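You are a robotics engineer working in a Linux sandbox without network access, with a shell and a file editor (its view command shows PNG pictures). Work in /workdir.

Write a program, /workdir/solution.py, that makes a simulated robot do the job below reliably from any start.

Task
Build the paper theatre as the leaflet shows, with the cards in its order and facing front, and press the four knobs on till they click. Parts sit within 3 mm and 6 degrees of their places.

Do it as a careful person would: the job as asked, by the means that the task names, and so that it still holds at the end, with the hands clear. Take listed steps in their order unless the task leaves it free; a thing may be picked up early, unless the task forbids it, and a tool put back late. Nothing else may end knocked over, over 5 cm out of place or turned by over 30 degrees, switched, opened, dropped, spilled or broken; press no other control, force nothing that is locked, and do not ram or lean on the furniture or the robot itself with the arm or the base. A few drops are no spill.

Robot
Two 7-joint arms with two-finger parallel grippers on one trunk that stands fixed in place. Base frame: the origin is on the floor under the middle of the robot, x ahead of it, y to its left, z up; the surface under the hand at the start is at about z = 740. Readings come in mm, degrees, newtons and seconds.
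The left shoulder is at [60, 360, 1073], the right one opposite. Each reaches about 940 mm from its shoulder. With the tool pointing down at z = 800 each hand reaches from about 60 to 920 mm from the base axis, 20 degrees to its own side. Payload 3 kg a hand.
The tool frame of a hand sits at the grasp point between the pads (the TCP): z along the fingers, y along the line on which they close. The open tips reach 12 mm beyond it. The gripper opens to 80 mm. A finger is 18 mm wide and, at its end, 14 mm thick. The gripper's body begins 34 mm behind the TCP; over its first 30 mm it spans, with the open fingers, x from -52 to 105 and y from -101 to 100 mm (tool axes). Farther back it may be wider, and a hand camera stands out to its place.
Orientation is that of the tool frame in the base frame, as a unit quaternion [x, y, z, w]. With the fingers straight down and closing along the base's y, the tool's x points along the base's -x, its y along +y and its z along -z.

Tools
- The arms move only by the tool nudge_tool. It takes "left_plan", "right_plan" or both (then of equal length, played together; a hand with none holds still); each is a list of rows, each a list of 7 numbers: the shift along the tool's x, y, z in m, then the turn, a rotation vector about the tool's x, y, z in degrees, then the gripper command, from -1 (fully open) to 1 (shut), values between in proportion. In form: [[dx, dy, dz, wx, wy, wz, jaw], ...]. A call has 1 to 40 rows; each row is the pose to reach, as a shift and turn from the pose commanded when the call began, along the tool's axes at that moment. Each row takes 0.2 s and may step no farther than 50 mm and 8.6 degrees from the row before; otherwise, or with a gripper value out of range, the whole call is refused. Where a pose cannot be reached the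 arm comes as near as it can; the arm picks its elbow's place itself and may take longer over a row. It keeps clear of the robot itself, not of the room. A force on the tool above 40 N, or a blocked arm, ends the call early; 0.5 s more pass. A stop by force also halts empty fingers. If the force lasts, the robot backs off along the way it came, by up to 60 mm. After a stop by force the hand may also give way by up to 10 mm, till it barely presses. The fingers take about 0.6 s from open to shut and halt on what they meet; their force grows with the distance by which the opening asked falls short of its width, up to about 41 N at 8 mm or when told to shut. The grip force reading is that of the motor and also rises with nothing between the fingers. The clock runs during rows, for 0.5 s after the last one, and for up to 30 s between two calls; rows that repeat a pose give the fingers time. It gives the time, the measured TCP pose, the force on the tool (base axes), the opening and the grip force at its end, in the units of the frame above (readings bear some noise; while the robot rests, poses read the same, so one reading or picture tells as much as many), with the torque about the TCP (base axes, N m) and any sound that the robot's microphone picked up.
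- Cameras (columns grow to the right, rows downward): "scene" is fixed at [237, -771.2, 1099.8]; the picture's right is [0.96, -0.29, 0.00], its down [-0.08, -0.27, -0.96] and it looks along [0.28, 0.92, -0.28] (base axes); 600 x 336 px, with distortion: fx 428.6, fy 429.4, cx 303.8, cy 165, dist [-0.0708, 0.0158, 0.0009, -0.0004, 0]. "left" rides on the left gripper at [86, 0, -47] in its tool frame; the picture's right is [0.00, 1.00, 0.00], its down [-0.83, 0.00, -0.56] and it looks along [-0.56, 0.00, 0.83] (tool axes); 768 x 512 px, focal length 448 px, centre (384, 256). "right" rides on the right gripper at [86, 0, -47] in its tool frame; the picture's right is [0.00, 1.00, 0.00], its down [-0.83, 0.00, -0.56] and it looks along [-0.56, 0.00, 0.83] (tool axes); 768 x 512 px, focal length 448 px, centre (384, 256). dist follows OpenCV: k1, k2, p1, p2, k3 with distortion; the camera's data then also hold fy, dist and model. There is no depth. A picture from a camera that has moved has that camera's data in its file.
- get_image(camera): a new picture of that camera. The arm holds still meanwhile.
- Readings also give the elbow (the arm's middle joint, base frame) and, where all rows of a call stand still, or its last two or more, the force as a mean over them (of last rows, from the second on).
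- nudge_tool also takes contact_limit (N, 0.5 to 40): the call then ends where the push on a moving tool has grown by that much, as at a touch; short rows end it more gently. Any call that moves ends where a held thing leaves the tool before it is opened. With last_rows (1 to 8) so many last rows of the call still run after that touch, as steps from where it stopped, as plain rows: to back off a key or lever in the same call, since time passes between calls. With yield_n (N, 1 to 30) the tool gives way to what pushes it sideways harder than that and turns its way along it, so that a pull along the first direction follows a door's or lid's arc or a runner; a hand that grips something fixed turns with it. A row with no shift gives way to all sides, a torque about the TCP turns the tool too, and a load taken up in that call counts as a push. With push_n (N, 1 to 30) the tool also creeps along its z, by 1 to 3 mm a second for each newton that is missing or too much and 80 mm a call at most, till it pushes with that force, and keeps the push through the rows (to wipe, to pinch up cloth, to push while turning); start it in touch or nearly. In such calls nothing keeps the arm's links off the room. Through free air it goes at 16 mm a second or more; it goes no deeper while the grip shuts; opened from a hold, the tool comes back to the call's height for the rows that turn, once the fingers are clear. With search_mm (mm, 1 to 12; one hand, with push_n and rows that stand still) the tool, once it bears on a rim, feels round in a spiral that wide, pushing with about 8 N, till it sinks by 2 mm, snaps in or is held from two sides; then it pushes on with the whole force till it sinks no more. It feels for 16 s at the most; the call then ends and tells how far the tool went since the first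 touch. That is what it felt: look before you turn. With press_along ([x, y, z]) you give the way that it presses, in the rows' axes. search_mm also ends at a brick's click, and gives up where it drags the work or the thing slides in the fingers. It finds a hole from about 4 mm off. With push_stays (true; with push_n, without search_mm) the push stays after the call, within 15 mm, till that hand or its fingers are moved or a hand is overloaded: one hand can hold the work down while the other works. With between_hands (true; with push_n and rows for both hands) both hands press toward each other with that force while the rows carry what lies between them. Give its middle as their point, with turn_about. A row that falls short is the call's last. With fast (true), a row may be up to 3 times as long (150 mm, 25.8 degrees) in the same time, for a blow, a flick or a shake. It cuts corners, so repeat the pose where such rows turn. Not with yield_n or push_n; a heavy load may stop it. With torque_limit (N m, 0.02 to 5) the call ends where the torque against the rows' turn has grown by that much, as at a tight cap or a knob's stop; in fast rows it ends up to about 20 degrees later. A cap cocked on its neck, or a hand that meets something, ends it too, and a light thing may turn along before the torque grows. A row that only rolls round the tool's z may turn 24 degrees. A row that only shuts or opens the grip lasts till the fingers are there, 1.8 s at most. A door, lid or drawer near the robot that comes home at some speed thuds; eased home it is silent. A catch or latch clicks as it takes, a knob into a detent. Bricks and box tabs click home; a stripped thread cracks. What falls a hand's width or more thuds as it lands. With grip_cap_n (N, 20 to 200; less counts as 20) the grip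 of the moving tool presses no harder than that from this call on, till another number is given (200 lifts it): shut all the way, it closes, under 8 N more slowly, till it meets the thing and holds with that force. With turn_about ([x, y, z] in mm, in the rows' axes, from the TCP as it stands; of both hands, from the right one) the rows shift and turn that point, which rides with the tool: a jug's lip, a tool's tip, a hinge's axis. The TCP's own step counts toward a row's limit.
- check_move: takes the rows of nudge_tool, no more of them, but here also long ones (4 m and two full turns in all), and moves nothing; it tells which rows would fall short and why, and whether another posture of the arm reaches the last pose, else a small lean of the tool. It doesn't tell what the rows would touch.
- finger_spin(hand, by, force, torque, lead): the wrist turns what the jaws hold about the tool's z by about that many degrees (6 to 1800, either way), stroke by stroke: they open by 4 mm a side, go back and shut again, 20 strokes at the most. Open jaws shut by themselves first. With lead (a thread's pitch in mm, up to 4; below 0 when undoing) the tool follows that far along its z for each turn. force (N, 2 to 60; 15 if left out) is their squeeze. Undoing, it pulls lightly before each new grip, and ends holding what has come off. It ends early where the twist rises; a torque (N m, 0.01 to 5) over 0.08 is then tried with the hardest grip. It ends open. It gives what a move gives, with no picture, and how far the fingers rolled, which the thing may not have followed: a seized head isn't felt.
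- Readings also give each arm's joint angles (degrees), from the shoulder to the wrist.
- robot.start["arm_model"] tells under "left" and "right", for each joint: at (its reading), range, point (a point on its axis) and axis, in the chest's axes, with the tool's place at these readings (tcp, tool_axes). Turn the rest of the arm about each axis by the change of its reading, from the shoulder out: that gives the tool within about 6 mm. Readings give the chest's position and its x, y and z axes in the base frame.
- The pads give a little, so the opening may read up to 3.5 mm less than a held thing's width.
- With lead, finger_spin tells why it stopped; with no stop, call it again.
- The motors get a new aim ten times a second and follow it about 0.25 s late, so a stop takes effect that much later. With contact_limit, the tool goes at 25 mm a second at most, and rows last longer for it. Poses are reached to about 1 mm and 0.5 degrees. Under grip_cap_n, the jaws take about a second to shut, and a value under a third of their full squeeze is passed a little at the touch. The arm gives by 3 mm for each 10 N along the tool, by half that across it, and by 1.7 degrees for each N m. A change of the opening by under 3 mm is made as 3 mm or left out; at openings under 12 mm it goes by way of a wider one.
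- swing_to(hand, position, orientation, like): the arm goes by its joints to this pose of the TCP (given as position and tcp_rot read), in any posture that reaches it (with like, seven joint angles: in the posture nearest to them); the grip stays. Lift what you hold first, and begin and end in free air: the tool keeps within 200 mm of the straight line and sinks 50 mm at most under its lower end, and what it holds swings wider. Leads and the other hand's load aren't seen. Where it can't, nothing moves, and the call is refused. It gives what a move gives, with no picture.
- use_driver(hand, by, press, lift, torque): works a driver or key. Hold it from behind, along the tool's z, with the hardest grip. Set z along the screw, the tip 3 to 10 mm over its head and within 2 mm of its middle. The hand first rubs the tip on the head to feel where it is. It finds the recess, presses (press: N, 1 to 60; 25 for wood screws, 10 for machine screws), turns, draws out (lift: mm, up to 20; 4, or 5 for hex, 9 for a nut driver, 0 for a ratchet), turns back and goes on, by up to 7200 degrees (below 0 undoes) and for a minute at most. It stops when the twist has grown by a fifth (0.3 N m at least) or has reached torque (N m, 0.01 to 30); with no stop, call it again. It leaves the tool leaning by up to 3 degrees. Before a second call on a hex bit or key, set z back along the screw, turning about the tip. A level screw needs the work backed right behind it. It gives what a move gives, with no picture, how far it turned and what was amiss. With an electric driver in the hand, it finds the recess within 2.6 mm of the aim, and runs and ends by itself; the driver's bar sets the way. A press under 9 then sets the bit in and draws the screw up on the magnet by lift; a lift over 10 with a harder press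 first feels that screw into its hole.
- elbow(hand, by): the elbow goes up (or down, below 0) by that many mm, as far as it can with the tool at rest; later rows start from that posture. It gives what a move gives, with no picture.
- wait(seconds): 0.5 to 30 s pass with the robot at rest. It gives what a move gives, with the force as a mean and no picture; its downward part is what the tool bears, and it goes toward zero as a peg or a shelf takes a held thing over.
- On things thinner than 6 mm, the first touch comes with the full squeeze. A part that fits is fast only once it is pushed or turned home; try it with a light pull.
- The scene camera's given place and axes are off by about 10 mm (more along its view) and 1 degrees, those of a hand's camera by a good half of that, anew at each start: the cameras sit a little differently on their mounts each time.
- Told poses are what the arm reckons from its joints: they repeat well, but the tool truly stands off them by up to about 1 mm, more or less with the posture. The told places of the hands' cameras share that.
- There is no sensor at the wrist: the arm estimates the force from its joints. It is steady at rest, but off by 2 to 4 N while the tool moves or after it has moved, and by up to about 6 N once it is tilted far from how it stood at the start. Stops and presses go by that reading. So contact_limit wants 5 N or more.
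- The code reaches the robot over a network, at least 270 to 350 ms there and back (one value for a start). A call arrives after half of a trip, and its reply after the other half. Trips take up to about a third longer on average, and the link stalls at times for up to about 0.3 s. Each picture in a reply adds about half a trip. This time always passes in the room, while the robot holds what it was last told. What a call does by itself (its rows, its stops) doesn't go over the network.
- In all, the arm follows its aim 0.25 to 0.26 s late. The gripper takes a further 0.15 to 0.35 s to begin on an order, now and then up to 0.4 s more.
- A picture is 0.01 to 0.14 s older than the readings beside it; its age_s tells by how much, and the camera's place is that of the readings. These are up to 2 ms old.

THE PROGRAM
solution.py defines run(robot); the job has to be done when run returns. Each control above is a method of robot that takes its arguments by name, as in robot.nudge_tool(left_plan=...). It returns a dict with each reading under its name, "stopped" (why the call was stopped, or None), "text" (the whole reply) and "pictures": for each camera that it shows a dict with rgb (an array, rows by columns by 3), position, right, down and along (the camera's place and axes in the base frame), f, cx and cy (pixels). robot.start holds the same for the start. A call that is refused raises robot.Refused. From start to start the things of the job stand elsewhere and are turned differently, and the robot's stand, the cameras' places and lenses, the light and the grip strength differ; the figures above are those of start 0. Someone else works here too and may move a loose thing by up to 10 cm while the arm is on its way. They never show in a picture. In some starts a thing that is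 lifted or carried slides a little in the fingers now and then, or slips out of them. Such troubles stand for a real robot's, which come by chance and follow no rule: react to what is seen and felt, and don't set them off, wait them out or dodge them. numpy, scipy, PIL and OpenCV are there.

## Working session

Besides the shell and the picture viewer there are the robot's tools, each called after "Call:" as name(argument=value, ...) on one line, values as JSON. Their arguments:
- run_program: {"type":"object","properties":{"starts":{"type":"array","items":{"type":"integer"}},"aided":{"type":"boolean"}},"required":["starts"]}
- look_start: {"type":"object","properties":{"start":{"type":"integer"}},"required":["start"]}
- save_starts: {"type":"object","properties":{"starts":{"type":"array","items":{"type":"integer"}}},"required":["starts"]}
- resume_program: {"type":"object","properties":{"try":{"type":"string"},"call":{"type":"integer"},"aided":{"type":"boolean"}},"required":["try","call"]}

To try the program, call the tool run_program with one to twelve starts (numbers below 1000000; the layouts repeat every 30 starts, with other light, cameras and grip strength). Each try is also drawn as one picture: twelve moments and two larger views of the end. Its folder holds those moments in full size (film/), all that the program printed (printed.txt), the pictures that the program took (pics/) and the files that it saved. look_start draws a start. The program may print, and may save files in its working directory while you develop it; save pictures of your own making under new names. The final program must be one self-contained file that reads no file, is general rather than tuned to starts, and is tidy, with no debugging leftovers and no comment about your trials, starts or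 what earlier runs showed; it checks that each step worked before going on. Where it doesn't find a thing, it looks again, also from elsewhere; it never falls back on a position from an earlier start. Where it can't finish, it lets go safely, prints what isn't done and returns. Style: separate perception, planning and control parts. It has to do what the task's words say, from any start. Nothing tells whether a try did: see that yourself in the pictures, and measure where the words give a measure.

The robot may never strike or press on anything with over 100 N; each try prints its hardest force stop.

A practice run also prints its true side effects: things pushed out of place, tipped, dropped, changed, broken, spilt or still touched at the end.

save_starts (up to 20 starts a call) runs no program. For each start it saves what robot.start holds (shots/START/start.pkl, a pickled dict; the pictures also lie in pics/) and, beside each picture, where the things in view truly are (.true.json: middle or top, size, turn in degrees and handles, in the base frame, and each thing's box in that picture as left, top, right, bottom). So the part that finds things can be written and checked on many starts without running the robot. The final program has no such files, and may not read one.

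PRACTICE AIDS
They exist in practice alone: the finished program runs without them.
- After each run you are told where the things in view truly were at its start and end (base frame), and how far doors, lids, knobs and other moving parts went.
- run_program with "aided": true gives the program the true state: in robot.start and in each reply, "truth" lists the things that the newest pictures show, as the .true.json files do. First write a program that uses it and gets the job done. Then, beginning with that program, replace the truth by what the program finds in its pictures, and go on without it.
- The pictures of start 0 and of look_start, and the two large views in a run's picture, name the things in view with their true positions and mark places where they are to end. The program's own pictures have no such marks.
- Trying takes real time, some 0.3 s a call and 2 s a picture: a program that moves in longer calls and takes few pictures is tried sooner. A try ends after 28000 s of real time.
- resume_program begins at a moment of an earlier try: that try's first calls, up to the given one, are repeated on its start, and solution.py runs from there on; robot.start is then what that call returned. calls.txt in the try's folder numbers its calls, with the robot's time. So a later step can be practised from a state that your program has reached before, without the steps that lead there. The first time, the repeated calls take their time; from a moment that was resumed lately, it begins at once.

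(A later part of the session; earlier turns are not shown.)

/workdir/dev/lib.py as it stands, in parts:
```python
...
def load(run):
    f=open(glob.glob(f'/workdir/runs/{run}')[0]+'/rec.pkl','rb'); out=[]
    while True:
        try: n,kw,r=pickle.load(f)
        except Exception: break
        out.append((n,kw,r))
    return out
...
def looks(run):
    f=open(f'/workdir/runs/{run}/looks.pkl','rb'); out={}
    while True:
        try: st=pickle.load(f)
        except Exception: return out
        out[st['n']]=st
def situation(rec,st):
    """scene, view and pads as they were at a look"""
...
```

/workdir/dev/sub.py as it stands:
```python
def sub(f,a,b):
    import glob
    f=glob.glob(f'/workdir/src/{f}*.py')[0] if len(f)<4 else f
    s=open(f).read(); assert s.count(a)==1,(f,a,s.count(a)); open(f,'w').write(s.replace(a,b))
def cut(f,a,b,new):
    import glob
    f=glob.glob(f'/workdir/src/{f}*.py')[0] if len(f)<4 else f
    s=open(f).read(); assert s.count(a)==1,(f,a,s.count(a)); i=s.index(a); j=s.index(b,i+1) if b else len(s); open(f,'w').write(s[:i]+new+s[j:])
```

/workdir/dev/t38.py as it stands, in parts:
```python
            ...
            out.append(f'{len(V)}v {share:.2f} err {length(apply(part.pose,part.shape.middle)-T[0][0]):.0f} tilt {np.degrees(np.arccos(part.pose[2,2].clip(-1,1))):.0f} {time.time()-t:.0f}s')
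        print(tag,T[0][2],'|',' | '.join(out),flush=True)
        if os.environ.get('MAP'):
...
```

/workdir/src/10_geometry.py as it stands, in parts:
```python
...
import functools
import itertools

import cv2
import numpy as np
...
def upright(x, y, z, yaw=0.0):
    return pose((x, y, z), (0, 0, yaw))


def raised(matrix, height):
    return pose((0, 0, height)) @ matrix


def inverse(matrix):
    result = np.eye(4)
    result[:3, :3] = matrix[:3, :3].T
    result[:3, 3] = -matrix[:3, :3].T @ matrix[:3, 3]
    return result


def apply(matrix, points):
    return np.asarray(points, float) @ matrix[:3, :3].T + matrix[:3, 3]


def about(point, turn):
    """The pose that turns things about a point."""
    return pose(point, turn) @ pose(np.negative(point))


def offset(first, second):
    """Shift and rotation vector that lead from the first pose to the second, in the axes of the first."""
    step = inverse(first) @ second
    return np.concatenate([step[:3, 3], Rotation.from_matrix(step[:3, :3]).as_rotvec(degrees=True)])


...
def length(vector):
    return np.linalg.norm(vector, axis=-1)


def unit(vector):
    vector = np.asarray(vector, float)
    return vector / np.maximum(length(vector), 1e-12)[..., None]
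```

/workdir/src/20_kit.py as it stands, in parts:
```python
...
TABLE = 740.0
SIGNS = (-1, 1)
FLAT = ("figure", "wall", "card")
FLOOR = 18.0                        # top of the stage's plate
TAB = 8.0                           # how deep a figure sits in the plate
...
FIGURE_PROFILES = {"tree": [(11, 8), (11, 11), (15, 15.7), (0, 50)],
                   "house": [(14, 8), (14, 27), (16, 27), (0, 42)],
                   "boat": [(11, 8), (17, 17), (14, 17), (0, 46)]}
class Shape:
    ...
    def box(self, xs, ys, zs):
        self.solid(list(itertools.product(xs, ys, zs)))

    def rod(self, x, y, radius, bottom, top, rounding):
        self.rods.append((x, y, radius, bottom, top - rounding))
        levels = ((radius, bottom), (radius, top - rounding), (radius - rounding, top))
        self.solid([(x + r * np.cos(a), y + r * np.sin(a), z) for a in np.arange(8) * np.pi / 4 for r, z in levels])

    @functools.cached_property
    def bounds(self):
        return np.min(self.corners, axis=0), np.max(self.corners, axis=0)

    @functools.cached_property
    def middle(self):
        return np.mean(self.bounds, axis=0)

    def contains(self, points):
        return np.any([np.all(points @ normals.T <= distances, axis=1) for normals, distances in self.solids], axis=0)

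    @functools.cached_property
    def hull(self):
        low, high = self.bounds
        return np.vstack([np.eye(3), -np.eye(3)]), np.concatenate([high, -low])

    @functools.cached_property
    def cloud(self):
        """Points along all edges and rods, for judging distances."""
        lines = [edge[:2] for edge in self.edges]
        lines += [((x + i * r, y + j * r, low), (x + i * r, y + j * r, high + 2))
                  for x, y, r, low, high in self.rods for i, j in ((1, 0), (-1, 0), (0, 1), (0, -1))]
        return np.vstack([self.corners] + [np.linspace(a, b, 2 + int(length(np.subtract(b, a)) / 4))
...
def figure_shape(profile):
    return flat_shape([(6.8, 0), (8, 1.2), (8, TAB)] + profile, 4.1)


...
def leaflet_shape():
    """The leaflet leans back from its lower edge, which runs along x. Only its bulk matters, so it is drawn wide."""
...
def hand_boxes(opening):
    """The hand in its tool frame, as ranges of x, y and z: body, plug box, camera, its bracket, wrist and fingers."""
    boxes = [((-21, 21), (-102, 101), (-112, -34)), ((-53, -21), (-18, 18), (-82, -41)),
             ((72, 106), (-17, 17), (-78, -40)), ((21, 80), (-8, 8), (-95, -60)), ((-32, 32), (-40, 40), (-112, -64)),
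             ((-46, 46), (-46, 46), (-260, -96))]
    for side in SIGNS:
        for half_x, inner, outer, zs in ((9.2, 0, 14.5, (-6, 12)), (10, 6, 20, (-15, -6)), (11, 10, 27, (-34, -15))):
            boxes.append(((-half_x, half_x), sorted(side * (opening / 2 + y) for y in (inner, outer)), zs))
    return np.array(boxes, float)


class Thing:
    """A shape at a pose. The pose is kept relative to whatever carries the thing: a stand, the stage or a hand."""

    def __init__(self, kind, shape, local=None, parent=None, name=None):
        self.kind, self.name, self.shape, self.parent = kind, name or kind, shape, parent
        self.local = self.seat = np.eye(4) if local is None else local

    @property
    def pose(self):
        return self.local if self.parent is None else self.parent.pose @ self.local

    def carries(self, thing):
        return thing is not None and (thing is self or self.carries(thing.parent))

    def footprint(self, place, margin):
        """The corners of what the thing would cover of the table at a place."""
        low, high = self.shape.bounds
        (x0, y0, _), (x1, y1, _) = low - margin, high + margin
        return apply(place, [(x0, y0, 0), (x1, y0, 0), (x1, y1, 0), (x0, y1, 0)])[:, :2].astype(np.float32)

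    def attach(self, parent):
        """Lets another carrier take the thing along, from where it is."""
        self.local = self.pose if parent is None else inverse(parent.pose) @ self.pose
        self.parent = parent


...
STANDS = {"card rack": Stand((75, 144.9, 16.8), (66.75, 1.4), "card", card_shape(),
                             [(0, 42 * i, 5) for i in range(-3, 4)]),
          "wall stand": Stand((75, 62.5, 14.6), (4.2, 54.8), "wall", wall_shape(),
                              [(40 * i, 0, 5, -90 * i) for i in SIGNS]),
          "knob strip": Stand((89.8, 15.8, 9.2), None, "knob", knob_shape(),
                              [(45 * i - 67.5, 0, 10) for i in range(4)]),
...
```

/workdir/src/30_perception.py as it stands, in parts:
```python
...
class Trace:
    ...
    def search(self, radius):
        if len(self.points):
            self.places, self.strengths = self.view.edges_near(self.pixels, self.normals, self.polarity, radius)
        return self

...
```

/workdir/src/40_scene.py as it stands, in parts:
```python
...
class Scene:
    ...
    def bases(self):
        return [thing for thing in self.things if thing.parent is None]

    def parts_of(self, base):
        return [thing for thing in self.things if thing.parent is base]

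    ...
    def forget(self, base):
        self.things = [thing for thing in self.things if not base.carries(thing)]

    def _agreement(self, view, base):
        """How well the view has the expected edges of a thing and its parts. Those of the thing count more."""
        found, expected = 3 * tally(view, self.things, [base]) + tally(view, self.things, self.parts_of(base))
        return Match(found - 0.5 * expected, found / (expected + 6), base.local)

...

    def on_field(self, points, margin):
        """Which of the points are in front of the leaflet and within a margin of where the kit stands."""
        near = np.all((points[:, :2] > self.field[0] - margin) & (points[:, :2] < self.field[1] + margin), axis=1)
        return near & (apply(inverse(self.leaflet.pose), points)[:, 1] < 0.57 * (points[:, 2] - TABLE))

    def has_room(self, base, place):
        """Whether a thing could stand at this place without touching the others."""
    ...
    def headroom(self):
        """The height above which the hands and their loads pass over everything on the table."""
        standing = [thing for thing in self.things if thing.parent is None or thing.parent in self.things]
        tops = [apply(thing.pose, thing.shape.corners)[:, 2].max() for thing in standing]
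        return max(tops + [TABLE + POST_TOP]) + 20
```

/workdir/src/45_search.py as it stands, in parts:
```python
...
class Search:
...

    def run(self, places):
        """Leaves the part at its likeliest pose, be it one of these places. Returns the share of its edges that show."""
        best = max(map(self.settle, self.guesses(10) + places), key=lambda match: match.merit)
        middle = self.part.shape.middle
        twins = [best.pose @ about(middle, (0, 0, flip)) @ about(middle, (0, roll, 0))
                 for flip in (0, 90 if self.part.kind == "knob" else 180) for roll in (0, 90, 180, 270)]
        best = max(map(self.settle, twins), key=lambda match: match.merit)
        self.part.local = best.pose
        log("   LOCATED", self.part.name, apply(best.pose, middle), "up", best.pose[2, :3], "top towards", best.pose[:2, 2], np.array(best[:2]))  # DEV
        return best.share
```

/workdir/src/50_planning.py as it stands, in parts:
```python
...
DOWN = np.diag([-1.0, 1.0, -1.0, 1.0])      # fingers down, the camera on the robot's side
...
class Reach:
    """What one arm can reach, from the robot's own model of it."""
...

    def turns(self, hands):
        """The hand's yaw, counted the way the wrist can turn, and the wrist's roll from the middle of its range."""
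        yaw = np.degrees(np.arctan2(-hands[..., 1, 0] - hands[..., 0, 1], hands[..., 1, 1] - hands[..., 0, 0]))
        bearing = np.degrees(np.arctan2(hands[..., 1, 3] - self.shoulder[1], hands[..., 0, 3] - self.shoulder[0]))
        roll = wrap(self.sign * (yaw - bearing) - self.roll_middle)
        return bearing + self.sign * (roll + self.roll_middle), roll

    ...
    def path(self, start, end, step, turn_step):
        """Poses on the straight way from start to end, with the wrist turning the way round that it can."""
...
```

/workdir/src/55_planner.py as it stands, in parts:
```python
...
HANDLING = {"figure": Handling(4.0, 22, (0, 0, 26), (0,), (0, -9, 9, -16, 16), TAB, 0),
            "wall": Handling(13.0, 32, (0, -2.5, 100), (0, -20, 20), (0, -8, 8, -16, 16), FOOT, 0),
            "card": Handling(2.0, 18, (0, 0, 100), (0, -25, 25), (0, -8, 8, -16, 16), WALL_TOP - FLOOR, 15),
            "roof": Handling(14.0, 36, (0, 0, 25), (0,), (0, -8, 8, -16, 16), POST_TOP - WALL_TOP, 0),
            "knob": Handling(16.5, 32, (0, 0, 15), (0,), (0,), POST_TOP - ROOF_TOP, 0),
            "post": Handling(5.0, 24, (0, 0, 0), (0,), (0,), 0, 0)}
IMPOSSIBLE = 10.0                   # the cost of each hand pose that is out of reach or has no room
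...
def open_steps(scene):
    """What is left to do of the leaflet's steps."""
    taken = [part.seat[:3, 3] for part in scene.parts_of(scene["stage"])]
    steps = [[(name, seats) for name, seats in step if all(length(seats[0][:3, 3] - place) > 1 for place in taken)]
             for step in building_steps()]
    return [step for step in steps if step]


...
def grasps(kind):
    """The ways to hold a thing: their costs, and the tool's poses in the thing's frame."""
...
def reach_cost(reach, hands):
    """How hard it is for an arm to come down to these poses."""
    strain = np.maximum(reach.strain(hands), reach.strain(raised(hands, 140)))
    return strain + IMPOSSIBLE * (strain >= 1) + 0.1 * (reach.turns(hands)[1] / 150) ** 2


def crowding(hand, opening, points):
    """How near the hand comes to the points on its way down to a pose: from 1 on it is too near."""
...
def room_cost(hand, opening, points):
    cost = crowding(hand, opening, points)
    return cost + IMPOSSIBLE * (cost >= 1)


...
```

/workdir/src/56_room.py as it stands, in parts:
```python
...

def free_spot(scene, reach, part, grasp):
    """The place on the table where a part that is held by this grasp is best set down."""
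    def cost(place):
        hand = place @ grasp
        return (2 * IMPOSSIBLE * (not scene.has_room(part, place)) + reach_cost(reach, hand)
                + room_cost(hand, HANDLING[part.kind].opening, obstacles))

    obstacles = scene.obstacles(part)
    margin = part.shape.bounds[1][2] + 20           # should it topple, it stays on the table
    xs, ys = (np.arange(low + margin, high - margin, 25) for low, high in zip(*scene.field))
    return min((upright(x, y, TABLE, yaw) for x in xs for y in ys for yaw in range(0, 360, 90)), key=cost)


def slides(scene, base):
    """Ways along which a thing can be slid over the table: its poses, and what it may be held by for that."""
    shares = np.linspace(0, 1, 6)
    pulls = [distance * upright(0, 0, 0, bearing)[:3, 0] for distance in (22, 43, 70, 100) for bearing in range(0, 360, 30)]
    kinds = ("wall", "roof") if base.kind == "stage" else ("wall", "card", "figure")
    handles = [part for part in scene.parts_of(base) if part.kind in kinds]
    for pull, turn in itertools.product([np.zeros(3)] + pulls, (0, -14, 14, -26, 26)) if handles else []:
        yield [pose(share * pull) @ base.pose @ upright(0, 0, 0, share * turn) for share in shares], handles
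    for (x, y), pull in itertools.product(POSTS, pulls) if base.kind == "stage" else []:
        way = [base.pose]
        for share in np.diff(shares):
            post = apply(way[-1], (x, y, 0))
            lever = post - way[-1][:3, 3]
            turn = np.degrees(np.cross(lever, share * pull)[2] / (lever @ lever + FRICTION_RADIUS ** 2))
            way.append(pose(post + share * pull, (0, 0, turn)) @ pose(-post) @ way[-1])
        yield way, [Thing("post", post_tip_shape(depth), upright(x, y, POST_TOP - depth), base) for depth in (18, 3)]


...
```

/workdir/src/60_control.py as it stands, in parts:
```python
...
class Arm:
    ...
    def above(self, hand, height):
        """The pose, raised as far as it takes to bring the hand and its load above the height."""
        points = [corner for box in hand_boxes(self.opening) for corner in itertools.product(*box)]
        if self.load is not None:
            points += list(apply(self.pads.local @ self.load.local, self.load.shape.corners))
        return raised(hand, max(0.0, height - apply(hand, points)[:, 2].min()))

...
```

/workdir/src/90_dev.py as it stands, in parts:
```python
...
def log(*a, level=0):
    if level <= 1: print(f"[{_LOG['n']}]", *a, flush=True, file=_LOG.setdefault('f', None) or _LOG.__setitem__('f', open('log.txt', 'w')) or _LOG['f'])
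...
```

Call:
resume_program(try="018_start141", call=130)

```text
start 141: the program ran to its end; ended at 304 s after 80 calls; force stops 0; side effects: none; picture: runs/022_start141/film.png
truly, at the start (base frame, mm): theatre stage middle [523.0, -60.0, 809.0], turned 104.0 degrees; side wall middle [622.0, -301.0, 801.0], turned -98.0 degrees; side wall middle [613.0, -370.0, 801.0], turned 82.0 degrees; sky card middle [607.0, 178.0, 795.0], turned -83.0 degrees; cloud card middle [402.0, 151.0, 795.0], turned -83.0 degrees; mountain card middle [525.0, 167.0, 795.0], turned -83.0 degrees; hill card middle [360.0, 146.0, 795.0], turned -83.0 degrees; lake card middle [485.0, 162.0, 795.0], turned -83.0 degrees; meadow card middle [565.0, 172.0, 795.0], turned -83.0 degrees; curtain card middle [444.0, 156.0, 795.0], turned -83.0 degrees; theatre roof middle [458.0, -305.0, 760.0], turned -90.0 degrees; tree figure middle [364.0, -138.0, 771.0], turned -98.0 degrees; house figure middle [380.0, -29.0, 767.0], turned -98.0 degrees; boat figure middle [372.0, -84.0, 769.0], turned -98.0 degrees; roof knob middle [357.0, -214.0, 759.0], turned -88.0 degrees; roof knob middle [359.0, -259.0, 759.0], turned -88.0 degrees
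truly, at the end (base frame, mm): theatre stage middle [523.0, -59.0, 809.0], turned 104.0 degrees; side wall middle [606.0, -356.0, 761.0], turned 55.0 degrees; side wall middle [525.0, -129.0, 804.0], turned 104.0 degrees; sky card middle [607.0, 178.0, 795.0], turned -83.0 degrees; cloud card middle [402.0, 151.0, 795.0], turned -83.0 degrees; mountain card middle [525.0, 167.0, 795.0], turned -83.0 degrees; hill card middle [360.0, 146.0, 795.0], turned -83.0 degrees; lake card middle [485.0, 162.0, 795.0], turned -83.0 degrees; meadow card middle [565.0, 172.0, 795.0], turned -83.0 degrees; curtain card middle [444.0, 156.0, 795.0], turned -83.0 degrees; theatre roof middle [458.0, -305.0, 760.0], turned -90.0 degrees; tree figure middle [596.0, -94.0, 775.0], turned -76.0 degrees; house figure middle [583.0, -44.0, 771.0], turned -76.0 degrees; boat figure middle [570.0, 7.0, 773.0], turned -76.0 degrees; roof knob middle [357.0, -214.0, 759.0], turned -88.0 degrees; roof knob middle [359.0, -259.0, 759.0], turned -88.0 degrees
{'stopped': None, 'text': 'every row is in reach', 'every row is in reach': '', 'pictures': {}}
{'stopped': None, 'text': 'right hand would fall short: row 2 (row 2: the arm is stretched; short by 450.0 mm and 0.0 degrees; no clear posture reaches the last pose from here)', 'right hand would fall short': 'row 2 (row 2: the arm is stretched; short by 450.0 mm and 0.0 degrees; no clear posture reaches the last pose from here)', 'pictures': {}}
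400 -100 1 [(315, 180, 0.0, "right hand would fall short: row 7 (row 7: the arm would meet the robot's body; short by 20.0 mm and 0.0 degre")]
600 -300 0 []
600 50 0 []
None [-0.31  0.35  0.23 -0.12  0.1   0.14] [28.5, -0.5, 4.9, 136.6, 70.4, 38.7, -112.4]
None [-0.34  0.54 -0.08 -0.03 -0.41  0.08] [32.2, -1.2, 1.8, 136.1, 69.7, 38.6, -20.7]
Not done: wall, sky, cloud, mountain, hill, lake, meadow, curtain, roof, knob, knob, knob, knob
real 47 cpu 1
```

```bash
cd /workdir; cp -r src bak/src_1840; cat > src/57_regrasp.py <<'E'
# A way to take a loose part: the tool's pose in it while the fingers close, its pose once the part has turned into line
# with them, and the opening.
Grip = collections.namedtuple("Grip", "cost approach grasp opening")
Goal = collections.namedtuple("Goal", "cost base seat")
Handover = collections.namedtuple("Handover", "cost grasp place")
OTHER = {"left": "right", "right": "left"}
FEEL = 2.0                          # a loose part is taken this much deeper than planned, unless the fingers touch
by_cost = operator.attrgetter("cost")


def face_grips(part):
    """A flat part is taken by its faces, from any side. A hand that comes askew scoops it up with the lower finger."""
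    way, shape = HANDLING[part.kind], part.shape
    for bearing, shift in itertools.product(range(0, 360, 15), (0, -0.36, 0.36, -0.72, 0.72)):
        line = pose(shape.middle, (0, bearing, 0)) @ pose((shift * shape.bounds[1][0], 0, 0))
        points = apply(inverse(line), shape.cloud)
        rim = points[abs(points[:, 0]) < 7, 2].max()
        for flip, depth in itertools.product((0, 180), (22, 10, 5)):
            edge = line @ upright(0, 0, rim, flip) @ DOWN
            grasp, cost = edge @ pose((0, 0, depth - TIP)), shift ** 2 / 2 + 5 / depth + abs(np.sin(np.radians(2 * bearing))) / 2
            yield Grip(cost, grasp, grasp, way.opening)
            yield Grip(cost + 0.5, grasp, grasp, way.width + 9)
            for skew, side in itertools.product((15, 30, 42, 50, 58), SIGNS):
                least = (way.width + (depth + FEEL) * np.sin(np.radians(skew))) / np.cos(np.radians(skew)) + 10
                for opening in [opening for opening in (24, 36, 50, 64, 78) if opening > least]:
                    scoop = pose((0, -side * way.width / 2, 0), (side * skew, 0, 0)) @ pose((0, side * (opening / 2 - 3), depth - TIP))
                    yield Grip(cost + (skew / 35) ** 2 + opening / 100, edge @ scoop, grasp, opening)


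def pinch_grips(part):
    """A figure is pinched by its side edges, and a knob across its middle."""
    if part.kind == "figure":
        frames, spots, openings = [upright(0, 0, 11, yaw) for yaw in (90, 270)], [(0, 6), (0, 9), (0, 11.5)], (46, 40)
    else:
        frames = [upright(0, 0, 10, yaw) for yaw in range(0, 360, 15)]
        spots, openings = [(0, 7), (-4.5, 7), (4.5, 7)], (32, 24)
    for frame, turn, (x, z), opening in itertools.product(frames, range(0, 360, 10), spots, openings):
        grasp = frame @ pose(turn=(0, turn, 0)) @ DOWN @ pose((-x, 0, -z))
        yield Grip((x / 5) ** 2 + (z / 12) ** 2 + 0.5 * (opening < openings[0]), grasp, grasp, opening)


def loose_grips(part):
    if part.kind == "roof":
        return [Grip(cost, grasp, grasp, HANDLING["roof"].opening) for cost, grasp in zip(*grasps("roof"))]
    return [*(face_grips(part) if part.kind in FLAT else ()), *(pinch_grips(part) if part.kind in SMALL else ())]


def floor_cost(scene, hand, opening):
    """What speaks against a low pose of the hand. Beside the kit, unknown things may lie on the table."""
    points = apply(hand, hand_corners(opening))
    gaps = points[..., 2] - scene.floor(points.reshape(-1, 3)).reshape(-1, 8)
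    body = points[:-6].reshape(-1, 3)
    astray = ~scene.on_field(body, 10) & (body[:, 2] < TABLE + 35) & (body[:, 0] > scene.field[0][0])
    return IMPOSSIBLE * (gaps[:-6].min() < 6 or gaps[-6:].min() < 0.5) + 1.5 * astray.any()


def access_cost(scene, reach, hand, opening, obstacles):
    """What speaks against coming to a pose along the fingers, after coming down from above."""
    cost = floor_cost(scene, hand, opening)
    wrist = reach.wrist(hand)
    cost += IMPOSSIBLE * (min(wrist[2] - TABLE, length(obstacles - wrist).min()) < 85)
    for stop in [hand] + [raised(backed_off(hand), height) for height in (25, 50, 80)]:
        if cost < IMPOSSIBLE:
            cost += room_cost(stop, opening, obstacles)
    return cost


def backed_off(hand, distance=35):
    return hand @ pose((0, 0, -distance))


def free_seats(scene, part):
    """The empty seats for a part: on its stand, and on the stage if it is the part's turn."""
    seats = [(scene["stage"], seat) for name, seats in open_steps(scene)[0] if name == part.name for seat in seats]
    for place in STANDS[part.home.kind].places if part.home else ():
        if all(length(other.seat[:3, 3] - place[:3]) > 1 for other in scene.parts_of(part.home)):
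            turns = range(0, 360, {"knob": 30, "wall": 360}.get(part.kind, 180))
            seats += [(part.home, upright(*place) @ upright(0, 0, 0, turn)) for turn in turns]
    return seats


def plan_goal(scene, reach, part, grasp, seats):
    """The best of the seats for a part that is held by this grasp. The camera has to see below the part for that."""
    best, way = Goal(IMPOSSIBLE, None, None), HANDLING[part.kind]
    pitch = np.degrees(np.arctan2(grasp[2, 0], -grasp[2, 2]))
    by_faces = abs(grasp[1, 1]) > 0.9
    if abs(pitch) < 5 if part.kind == "knob" else by_faces and -32 < pitch < 47:
        obstacles = scene.obstacles(part)
        for base, seat in seats:
            hand = raised(base.pose @ seat @ grasp, way.release * (base.kind == "stage"))
            cost = reach_cost(reach, hand) + ((pitch / 25) ** 2 if base.kind == "stage" else 1 + (pitch / 45) ** 2)
            if cost < best.cost:
                cost += floor_cost(scene, hand, way.opening) + room_cost(hand, way.opening, obstacles)
                best = min(best, Goal(cost, base, seat), key=by_cost)
    return best


def meeting_places(scene, left, right):
    """Poses of a part above the table at which both hands may hold it with these grasps, each from its own side."""
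    across = unit(right[:3, 2] - left[:3, 2])
    turn = Rotation.align_vectors([(0, 1, 0), (0, 0, -1)], [across, left[:3, 2] + right[:3, 2] - 0.01 * left[:3, 0]])[0]
    centred = block_diag(turn.as_matrix(), 1) @ pose(-(left[:3, 3] + right[:3, 3]) / 2)
    return np.array([upright(500, 0, scene.headroom() + 130, yaw) @ pose(turn=(0, swing, 0)) @ centred
                     for yaw in (0, -20, 20) for swing in range(0, 360, 30)])


def plan_handover(scene, reaches, part, side, held, seats):
    """The best way for the other hand to take over a part, so that it can bring it to one of the seats."""
    best, opening = Handover(IMPOSSIBLE, None, None), HANDLING[part.kind].opening + 6
    held_opening = np.ptp(np.array(part.shape.corners) @ held[:3, 1])
    for (cost, grasp), back in itertools.product(zip(*grasps(part.kind)), (0, 8, 14) if part.kind == "figure" else (0,)):
        grasp, cost = backed_off(grasp, back), cost + 2 + back / 20
        for first, second in itertools.permutations([(grasp, opening), (held, held_opening)]):
            if cost < best.cost:
                cost += room_cost(*first, apply(second[0], hand_cloud(round(second[1]))))
        if cost < best.cost:
            hands = {side: held, OTHER[side]: grasp}
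            places = meeting_places(scene, **hands)
            costs = sum(reach_cost(reaches[name], places @ hand) + (1 + (places @ hand)[:, 2, 2]) / 2 for name, hand in hands.items())
            cost += costs.min() + plan_goal(scene, reaches[OTHER[side]], part, grasp, seats).cost
            best = min(best, Handover(cost, grasp, places[costs.argmin()]), key=by_cost)
    return best


def plan_pickup(scene, reaches, part):
    """The arm and the grip with which a loose part is best picked up, with a view to what follows. May be None."""
    def sequel(side, grasp):
        cost = plan_goal(scene, reaches[side], part, grasp, seats).cost
        if part.kind in FLAT:
            return cost if cost < 2.5 else min(cost, plan_handover(scene, reaches, part, side, grasp, seats).cost)
        tilt = length(offset(pose(), stance(part, backed_off(grasp, -FEEL / 2)))[3:])
        return min(cost, 1.5 + min((tilt / 22) ** 2, 3.5 + tilt / 60))

    seats, obstacles, grips = free_seats(scene, part), scene.obstacles(part), loose_grips(part)
    hands = part.pose @ np.array([grip.approach for grip in grips])
    costs = np.array([grip.cost for grip in grips]) + 2 * (1 + hands[:, 2, 2]) + IMPOSSIBLE * (hands[:, 2, 2] > -0.45)
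    options = [(cost, side, index) for side, reach in reaches.items() for index, cost in enumerate(costs + reach_cost(reach, hands))]
    best, lowest, sequels = None, 2 * IMPOSSIBLE, {}
    for cost, side, index in sorted(option for option in options if option[0] < IMPOSSIBLE):
        grip = grips[index]
        key = side, grip.grasp.tobytes()
        if cost + sequels.get(key, 0) < lowest and sequels.get(key, 0) < IMPOSSIBLE:
            cost += access_cost(scene, reaches[side], hands[index], grip.opening, obstacles)
            if cost < IMPOSSIBLE and crowding(grip.approach, grip.opening, part.shape.cloud) < 1:
                if key not in sequels:
                    sequels[key] = sequel(side, grip.grasp)
                if sequels[key] < IMPOSSIBLE and cost + sequels[key] < lowest:
                    best, lowest = (side, grip), cost + sequels[key]
    log("   pickup", round(lowest, 2), best and (best[0], offset(DOWN, best[1].grasp), offset(best[1].grasp, best[1].approach)[3].round(), best[1].opening))  # DEV
    return best


E
cd dev; cat > /tmp/e.py <<'E'
from sub import *
sub('10','import itertools\n','import itertools\nimport operator\n')
sub('20','''FLAT = ("figure", "wall", "card")
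''','''FLAT, SMALL = ("figure", "wall", "card"), ("figure", "knob")
TIP = 12.0                          # how far the fingers reach beyond the tool's origin
''')
sub('20','(9.2, 0, 14.5, (-6, 12))','(9.2, 0, 14.5, (-6, TIP))')
sub('20','''class Thing:
''','''@functools.cache
def hand_corners(opening):
    return np.array([list(itertools.product(*box)) for box in hand_boxes(opening)])


@functools.cache
def hand_cloud(opening):
    """Points all over the hand, and a little beyond it."""
    grids = [itertools.product(*[np.linspace(low - 2, high + 2, 2 + int((high - low) / 14)) for low, high in box])
             for box in hand_boxes(opening)]
    return np.array(list(itertools.chain(*grids)))


class Thing:
''')
sub('20','''        self.local = self.seat = np.eye(4) if local is None else local
''','''        self.local = self.seat = np.eye(4) if local is None else local
        self.home = parent
''')
sub('40','''    def _agreement(''','''    def lose(self, part):
        """A part is loose from now on. Its pose only tells where it was last."""
        part.attach(None)
        self.forget(part)
        self.lost = [part] + [other for other in self.lost if other is not part]

    def regain(self, part):
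        self.lost.remove(part)
        self.things.append(part)

    def _agreement(''')
sub('40','''    def on_field(''','''    def floor(self, points):
        """The height of the table, or of the slab of a thing on it, below each point."""
        heights = np.zeros(len(points))
        for base in self.bases():
            inside = np.all(abs(apply(inverse(base.pose), points)[:, :2]) < base.shape.bounds[1][:2], axis=1)
            heights[inside] = base.shape.patches[0][2]
        return TABLE + heights

    def on_field(''')
sub('50','''    def turns(self''','''    def wrist(self, hand):
        """About where the forearm ends."""
        aside = unit(apply(inverse(hand), self.shoulder)[:2])
        return apply(hand, (*self.wrist_offset * aside, -self.tool_length))

    def turns(self''')
cut('56','def free_spot','def slides','''def stance(part, grasp):
    """How a part that is held by this grasp can be put on a level floor: as nearly upright as the hand allows."""
    hand = apply(grasp, hand_corners(HANDLING[part.kind].opening))
    for tilt in sorted(range(-180, 180, 3), key=abs):
        place = pose(turn=tilt * grasp[:3, 1])
        place = raised(place, -apply(place, part.shape.corners)[:, 2].min())
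        heights = apply(place, hand)[..., 2]
        if heights[:-6].min() > 7 and heights[-6:].min() > -1:
            return place
    return pose()


def free_spot(scene, reach, part, grasp):
    """The pose on the table in which a part that is held by this grasp is best set down."""
    standing, obstacles = stance(part, grasp), scene.obstacles(part)
    margin = part.shape.bounds[1][2] + 30           # should it topple, it stays on the table
    xs, ys = (np.arange(low + margin, high - margin, 20) for low, high in zip(*scene.field))
    spots = np.array([upright(x, y, TABLE, yaw) for x in xs for y in ys for yaw in range(0, 360, 45)])
    costs = reach_cost(reach, spots @ standing @ grasp) + 40 / KDTree(obstacles[:, :2]).query(spots[:, :2, 3])[0].clip(1, 70)
    best, lowest = spots[costs.argmin()], np.inf
    for cost, spot in zip(np.sort(costs), spots[np.argsort(costs)]):
        if cost < lowest and scene.has_room(part, spot):
            cost += access_cost(scene, reach, spot @ standing @ grasp, HANDLING[part.kind].opening, obstacles)
            best, lowest = min((best, lowest), (spot, cost), key=operator.itemgetter(1))
    return best @ standing


''')
sub('45','''        self.part.local = best.pose
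''','''        self.part.local = self.grounded(best.pose)
''')
sub('45','''    def run(self, places)''','''    def grounded(self, place):
        """Takes small errors out of a pose: a small part that is nearly level is level, and rests on what is below."""
        shape = self.part.shape
        axis = max((sign * axis for axis in place[:3, :3].T for sign in SIGNS), key=operator.itemgetter(2))
        if self.part.kind == "knob":
            place = place @ upright(0, 0, 0, np.degrees(np.arctan2(place[2, 1], place[2, 0])))
        axis = max((sign * axis for axis in place[:3, :3].T for sign in SIGNS), key=operator.itemgetter(2))
        if self.part.kind in SMALL and axis[2] > np.cos(np.radians(6)):
            place = about(apply(place, shape.middle), np.degrees(np.cross(axis, (0, 0, 1)))) @ place
        corners = apply(place, shape.corners)
        gap = min(corners[:, 2].min() - self.scene.floor(corners), key=abs)
        return raised(place, -gap * (abs(gap) < 2.5))

    def run(self, places)''')
sub('45','''        shape = self.part.shape
        axis = max((sign * axis for axis in place[:3, :3].T for sign in SIGNS), key=operator.itemgetter(2))
''','''        shape = self.part.shape
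''')
s=open('t38.py').read()
s=s.replace("        print(tag,T[0][2]","        pickle.dump((run,[n for n in L if n0<n<=n2][-1],kind,name,part.local,[t.local for t in sc.things]),open(f'/workdir/dev/cases/{tag}.pkl','wb'))\n        print(tag,T[0][2]")
open('t38.py','w').write(s)
E
PYTHONPATH=. python3 /tmp/e.py; mkdir -p cases; (python3 t38.py '^(0|12|2)' > /tmp/o1 2>&1 &  python3 t38.py '^(3|4|9)' > /tmp/o2 2>&1; wait); tail -qn2 /tmp/o1 /tmp/o2
```

```text
2meadow 1 | 4v 0.90 err 2 tilt 1 4s | 4v 0.91 err 2 tilt 1 4s
2mountain 28 | 4v 0.87 err 2 tilt 28 4s | 4v 0.89 err 3 tilt 28 4s
9curtain 4 | 4v 0.86 err 2 tilt 4 3s | 4v 0.87 err 2 tilt 4 3s
9hill 76 | 4v 0.84 err 2 tilt 76 4s | 4v 0.88 err 2 tilt 76 4s
```

```bash
cd /workdir/dev; cat > t40.py <<'E'
from lib import *
import re
recs={}
for f in sorted(glob.glob('cases/*.pkl')):
    tag=os.path.basename(f)[:-4]
    if sys.argv[1:] and not any(re.search(a,tag) for a in sys.argv[1:]): continue
    run,n,kind,name,P,locs=pickle.load(open(f,'rb'))
    if run not in recs: recs={run:(load(run),looks(run),pickle.load(open(glob.glob(f'/workdir/runs/{run}/state*')[0],'rb')))}
    rec,L,st=recs[run]; sc=situation(rec,L[n])[0]; sc.leaflet=Thing('leaflet',leaflet_shape(),st['leaflet']); sc.field=st['field']
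    for t,l in zip(sc.things,locs): t.local=l
    part=Thing(kind,figure_shape(FIGURE_PROFILES[name]) if kind=='figure' else globals()[kind+'_shape'](),P,name=name)
    part.home=sc[next(k for k in STANDS if STANDS[k].part==kind)]
    R={s:Reach(s,rec[0][2]) for s in OTHER}; t=time.time(); print(tag,round(np.degrees(np.arccos(P[2,2].clip(-1,1)))),end=' '); r=plan_pickup(sc,R,part)
    if time.time()-t>5: print('   %.0fs'%(time.time()-t))
E
python3 t40.py 2>&1 | sed 's/  */ /g; s/np.float64//; s/array//; s/\[0\] pickup//' | cut -c1-130
```

```text
0cloud 90  4.77 ('left', ([ 55.5 , 0. , -97.16, -0. , -90. , -0. ]), (-15.0), 24)
 13s
0house 0  0.24 ('right', ([ 0., 0., -32., -0., -0., -180.]), (0.0), 22)
0knob 0  1.34 ('right', ([ 0., 0., -17., 0., 0., 60.]), (0.0), 32)
0lake 18  1.61 ('left', ([ 0., 0., -102., 0., 0., 0.]), (0.0), 18)
0wall 95  3.8 ('right', ([ 49.58, -2.5 , -103. , 46.59, -0. , -173.87]), (-15.0), 36)
 26s
12boat 0  1.04 ('right', ([ 3.16, 0. , -34.8 , 23.49, -0. , -178.46]), (0.0), 22)
12cloud 4  1.25 ('left', ([ 0., 0., -90., 0., 0., 0.]), (0.0), 18)
12hill 90  5.05 ('left', ([-59.85, 0. , -91.16, 0. , 15. , 0. ]), (-42.0), 78)
 156s
12house 0  0.27 ('left', ([ 0., 0., -32., 0., 0., 0.]), (0.0), 22)
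12knob 0  1.34 ('right', ([ 0., 0., -17., 0., 0., 15.]), (0.0), 32)
12wall 39  2.09 ('right', ([ 19.44, -2.5 , -102. , -0. , -0. , -180. ]), (-15.0), 36)
2house 90  6.5 ('left', ([ 0. , -11.5 , -11. , -69.28, -69.28, -69.28]), (0.0), 46)
 7s
2knob 132  20.0 None
2meadow 1  1.67 ('left', ([ 47.16, 0. , -90. , 0. , 0. , 0. ]), (0.0), 18)
2mountain 28  2.4 ('left', ([ 0., 0., -90., 0., 0., 0.]), (-30.0), 36)
2tree 90  6.82 ('right', ([ 0. , -11.5 , -11. , -69.28, -69.28, -69.28]), (0.0), 40)
 6s
2wall 86  5.85 ('right', ([ 0. , -2.5, -119. , 0. , 0. , 0. ]), (-58.0), 50)
 32s
3boat 95  20.0 None
 8s
3curtain 15  1.58 ('left', ([ 0., 0., -102., 0., 0., 0.]), (0.0), 18)
3knob 0  1.34 ('left', ([ 0., 0., -17., 0., 0., -90.]), (0.0), 32)
3lake 4  1.52 ('left', ([ 0., 0., -102., 0., 0., 0.]), (0.0), 18)
3tree 108  20.0 None
 5s
3wall 3  1.27 ('right', ([ 0. , -2.5, -102. , -0. , -0. , -180. ]), (0.0), 32)
4curtain 4  1.23 ('left', ([ 0., 0., -90., 0., 0., 0.]), (0.0), 18)
4house 0  0.23 ('left', ([ 0., 0., -32., 0., 0., 0.]), (0.0), 22)
4knob 0  1.35 ('left', ([ 0., 0., -17., 0., 0., 90.]), (0.0), 32)
4lake 28  1.9 ('right', ([ -23.58, 0. , -90. , -0. , -0. , -180. ]), (15.0), 24)
4tree 62  4.45 ('left', ([ 0., 0., -57., 0., 0., 0.]), (50.0), 36)
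 5s
4wall 23  2.32 ('right', ([ 0. , -2.5, -102. , -0. , -0. , -180. ]), (15.0), 36)
9boat 90  20.0 None
 9s
9curtain 4  1.24 ('left', ([ 0., 0., -90., 0., 0., 0.]), (0.0), 18)
9hill 76  2.9 ('left', ([-11.11, 0. , -91.46, 0. , 15. , 0. ]), (15.0), 24)
 14s
9knob 0  1.74 ('right', ([ 0., 0., -17., 0., 0., 0.]), (0.0), 32)
9tree 114  5.06 ('left', ([ 14.64, 0. , -10.31, -0. , -120. , -0. ]), (0.0), 22)
 14s
9wall 81  7.05 ('right', ([ 37.42, -2.5 , -120.53, 23.49, -0. , -178.46]), (-58.0), 50)
```

```bash
cd /workdir; ls; wc -l src/*; cat build.sh
```

```text
__pycache__
bak
build.sh
dev
pics
runs
shots
solution.py
src
start0
summ.py
    87 src/10_geometry.py
   284 src/20_kit.py
   364 src/30_perception.py
   282 src/40_scene.py
   181 src/45_search.py
    72 src/50_planning.py
   122 src/55_planner.py
   101 src/56_room.py
   152 src/57_regrasp.py
   150 src/60_control.py
    89 src/65_site.py
   146 src/68_fitting.py
   164 src/70_job.py
    55 src/90_dev.py
  2249 total
#!/bin/bash
# ./build.sh | ./build.sh final | ./build.sh resume RUN CALL
cd /workdir
if [ "$1" = final ]; then cat src/[1-8]*.py | grep -v '# DEV$' > solution.py; else cat src/[1-9]*.py > solution.py; fi
if [ "$1" = resume ]; then python3 -c "
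print('Site.survey = lambda s: _restore(type(\"B\", (), dict(site=s, scene=s.scene)), _pickle.loads(%r))' % open('runs/$2/state_$3.pkl','rb').read())" >> solution.py; fi
[ -n "$EXTRA" ] && cat $EXTRA >> solution.py
python3 -m py_compile solution.py
```

```bash
cd /workdir; cat src/70_job.py
```

```text
# ======================================================================================================================
# The job
# ======================================================================================================================

AWKWARD = 2.2                       # from this cost of a transfer on, it is worth sliding something into a better place
PATIENCE = 5                        # so many setbacks are put up with


class Builder:
    """Works through the leaflet's steps."""

    def __init__(self, robot):
        self.site = Site(robot)
        self.scene = self.site.scene

    def seize(self, arm, part, grasp):
        """Closes the fingers on a part where it stands. Returns False where things turn out to stand elsewhere."""
        way, base = HANDLING[part.kind], part.parent or part
        arm.opening = OPEN
        self.site.go(arm, arm.above(raised(part.pose @ grasp, 70), self.scene.headroom()))
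        if not self.site.watch(arm, base):
            return False
        arm.opening = way.opening
        arm.glide(raised(part.pose @ grasp, part.shape.bounds[1][2] - way.point[2] + 25), step=20)
        view = self.site.watch(arm, base)
        if not view:
            return False
        if part in self.scene.parts_of(base):
            share = self.scene.focus(view, part)
            log("   focus", round(share, 2), offset(part.seat, part.local))  # DEV
        if arm.creep(part.pose @ grasp):
            raise Trouble(f"the hand touched something on its way to the {part.name}")
        arm.grip(0)
        log("   gripped", arm.width, arm.reply[arm.side + "_grip_force"], arm.force, offset(part.pose @ grasp, arm.pose))  # DEV
        if abs(arm.width - way.width) > 1.5:
            arm.grip(way.opening)
            raise Trouble(f"the {part.name} is not in the fingers")
        return True

    def lift(self, arm, part, grasp):
        flat = part.kind != "knob"      # the fingers centre a part, and leave it free only between their faces
        miss = offset(arm.pose, part.pose @ grasp) * (flat, 0, 1, 0, flat, 0)
        self.scene.vacate(part)
        arm.load, arm.pads.local, arm.pads.seat = part, pose(), pose()
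        part.parent, part.local = arm.pads, pose(miss[:3], miss[3:]) @ inverse(grasp)
        arm.glide(raised(arm.aim, 20), step=5)

    def drag(self, slide):
        """Slides the stage or a stand over the table."""
        arm, base = self.site.arms[slide.side], slide.part.parent
        log("SLIDE", base.name, slide.part.name, slide.side, round(slide.cost, 2), offset(slide.way[0], slide.way[-1]))  # DEV
        if self.seize(arm, slide.part, slide.grasp):
            hold, start = inverse(base.pose) @ arm.aim, base.pose @ inverse(slide.way[0])
            arm.creep(*[start @ place @ hold for place in slide.way[1:]], limit=15)
            log("   dragged", arm.force, bool(arm.reply["stopped"]))  # DEV
            base.local = levelled(arm.aim @ inverse(hold), TABLE)
            arm.withdraw(HANDLING[slide.part.kind].opening, self.scene.headroom())
            self.site.watch(arm, base)
            log("   off by", offset(start @ slide.way[-1], base.pose))  # DEV

    def transfer(self, plan):
        """Takes a part to its seat on the stage. Where that fails, the part is put back."""
        arm, part, stage = self.site.arms[plan.side], plan.part, self.scene["stage"]
        stand, slot = part.parent, part.seat
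        log("PICK", part.name, plan.side, round(plan.cost, 2), offset(DOWN, plan.grasp))  # DEV
        if not self.seize(arm, part, plan.grasp):
            return
        try:
            self.lift(arm, part, plan.grasp)
            Fitting(self.site, arm, stage, plan.seat).run()
        except Trouble:
            if arm.load is not None:
                self.put_back(arm, stand, slot)
            raise
        arm.withdraw(HANDLING[part.kind].opening, self.scene.headroom())
        for wall in self.scene.walls() if part.kind == "card" else ():
            wall.local = wall.seat
        self.verify(arm, part)

    def put_back(self, arm, stand, slot):
        """Gets rid of the part in a hand: into its slot on its stand, or else onto a free spot of the table."""
        part = arm.load
        log("TROUBLE, putting back")  # DEV
        try:
            if stand is not None:
                Fitting(self.site, arm, stand, slot).run()
                arm.withdraw(HANDLING[part.kind].opening, self.scene.headroom())
        finally:
            if arm.load is not None:
                self.set_down(arm)

    def set_down(self, arm):
        part = arm.load
        place = free_spot(self.scene, arm.reach, part, arm.bringing(pose()))
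        self.site.go(arm, arm.bringing(raised(place, 30)))
        arm.creep(arm.bringing(raised(place, -5)))
        arm.load, part.parent, part.local = None, None, place
        arm.withdraw(HANDLING[part.kind].opening, self.scene.headroom())
        if part.kind != "roof":
            raise Lost(part, "had to be laid on the table")

    def verify(self, arm, part):
        """Makes sure that a part sits in its seat, if need be from other sides."""
        view, base = arm.look(), part.parent
        if not (self.scene.follow(view, base) and self.scene.is_seated(view, part)):
            if not self.site.inspect(base, self.site.arms.values(), lambda view, _: self.scene.is_seated(view, part)):
                raise Lost(part, "is not in its place")

    def advance(self, steps):
        """Does the next thing: brings a part to its seat, or makes room for that."""
        plan = plan_transfer(self.scene, self.site.reaches, steps[0])
        slide = plan.cost > AWKWARD and plan_slide(self.scene, self.site.reaches, steps, plan)
        if slide:
            self.drag(slide)
        elif plan.cost < IMPOSSIBLE:
            self.transfer(plan)
        else:
            raise Trouble(f"no arm can bring the {plan.part.name} to its place")

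    def build(self):
        self.site.survey()
        setbacks = 0
        for _ in range(60):
            steps = open_steps(self.scene)
            if not steps or setbacks > PATIENCE or self.scene.lost:
                return
            _snapshot(self)  # DEV
            try:
                self.advance(steps)
            except Trouble as trouble:
                print(f"Setback: {trouble}.")
                log("TROUBLE", trouble)  # DEV
                setbacks += 1
                if isinstance(trouble, Lost):
                    self.scene.forget(trouble.part)
                    self.scene.lost.append(trouble.part)
                    _aftermath(self)  # DEV
                self.free_hands()

    def free_hands(self):
        """Lets go of whatever the hands still hold."""
        for arm in self.site.arms.values():
            with contextlib.suppress(Trouble):
                if arm.load is not None:
                    self.set_down(arm)
                elif not arm.opening:
                    arm.withdraw(min(arm.width + 18, OPEN), self.scene.headroom())

    def undone(self):
        steps = building_steps() if "stage" in self.scene.missing() else open_steps(self.scene)
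        return [name for step in steps for name, _ in step]


def run(robot):
    builder = Builder(robot)
    try:
        builder.build()
    except Trouble as trouble:
        print(f"Cannot go on: {trouble}.")
    finally:
        builder.free_hands()
        with contextlib.suppress(Trouble):
            builder.site.park()
    print("Not done: " + ", ".join(builder.undone()) if builder.undone() else "The theatre is built.")
```

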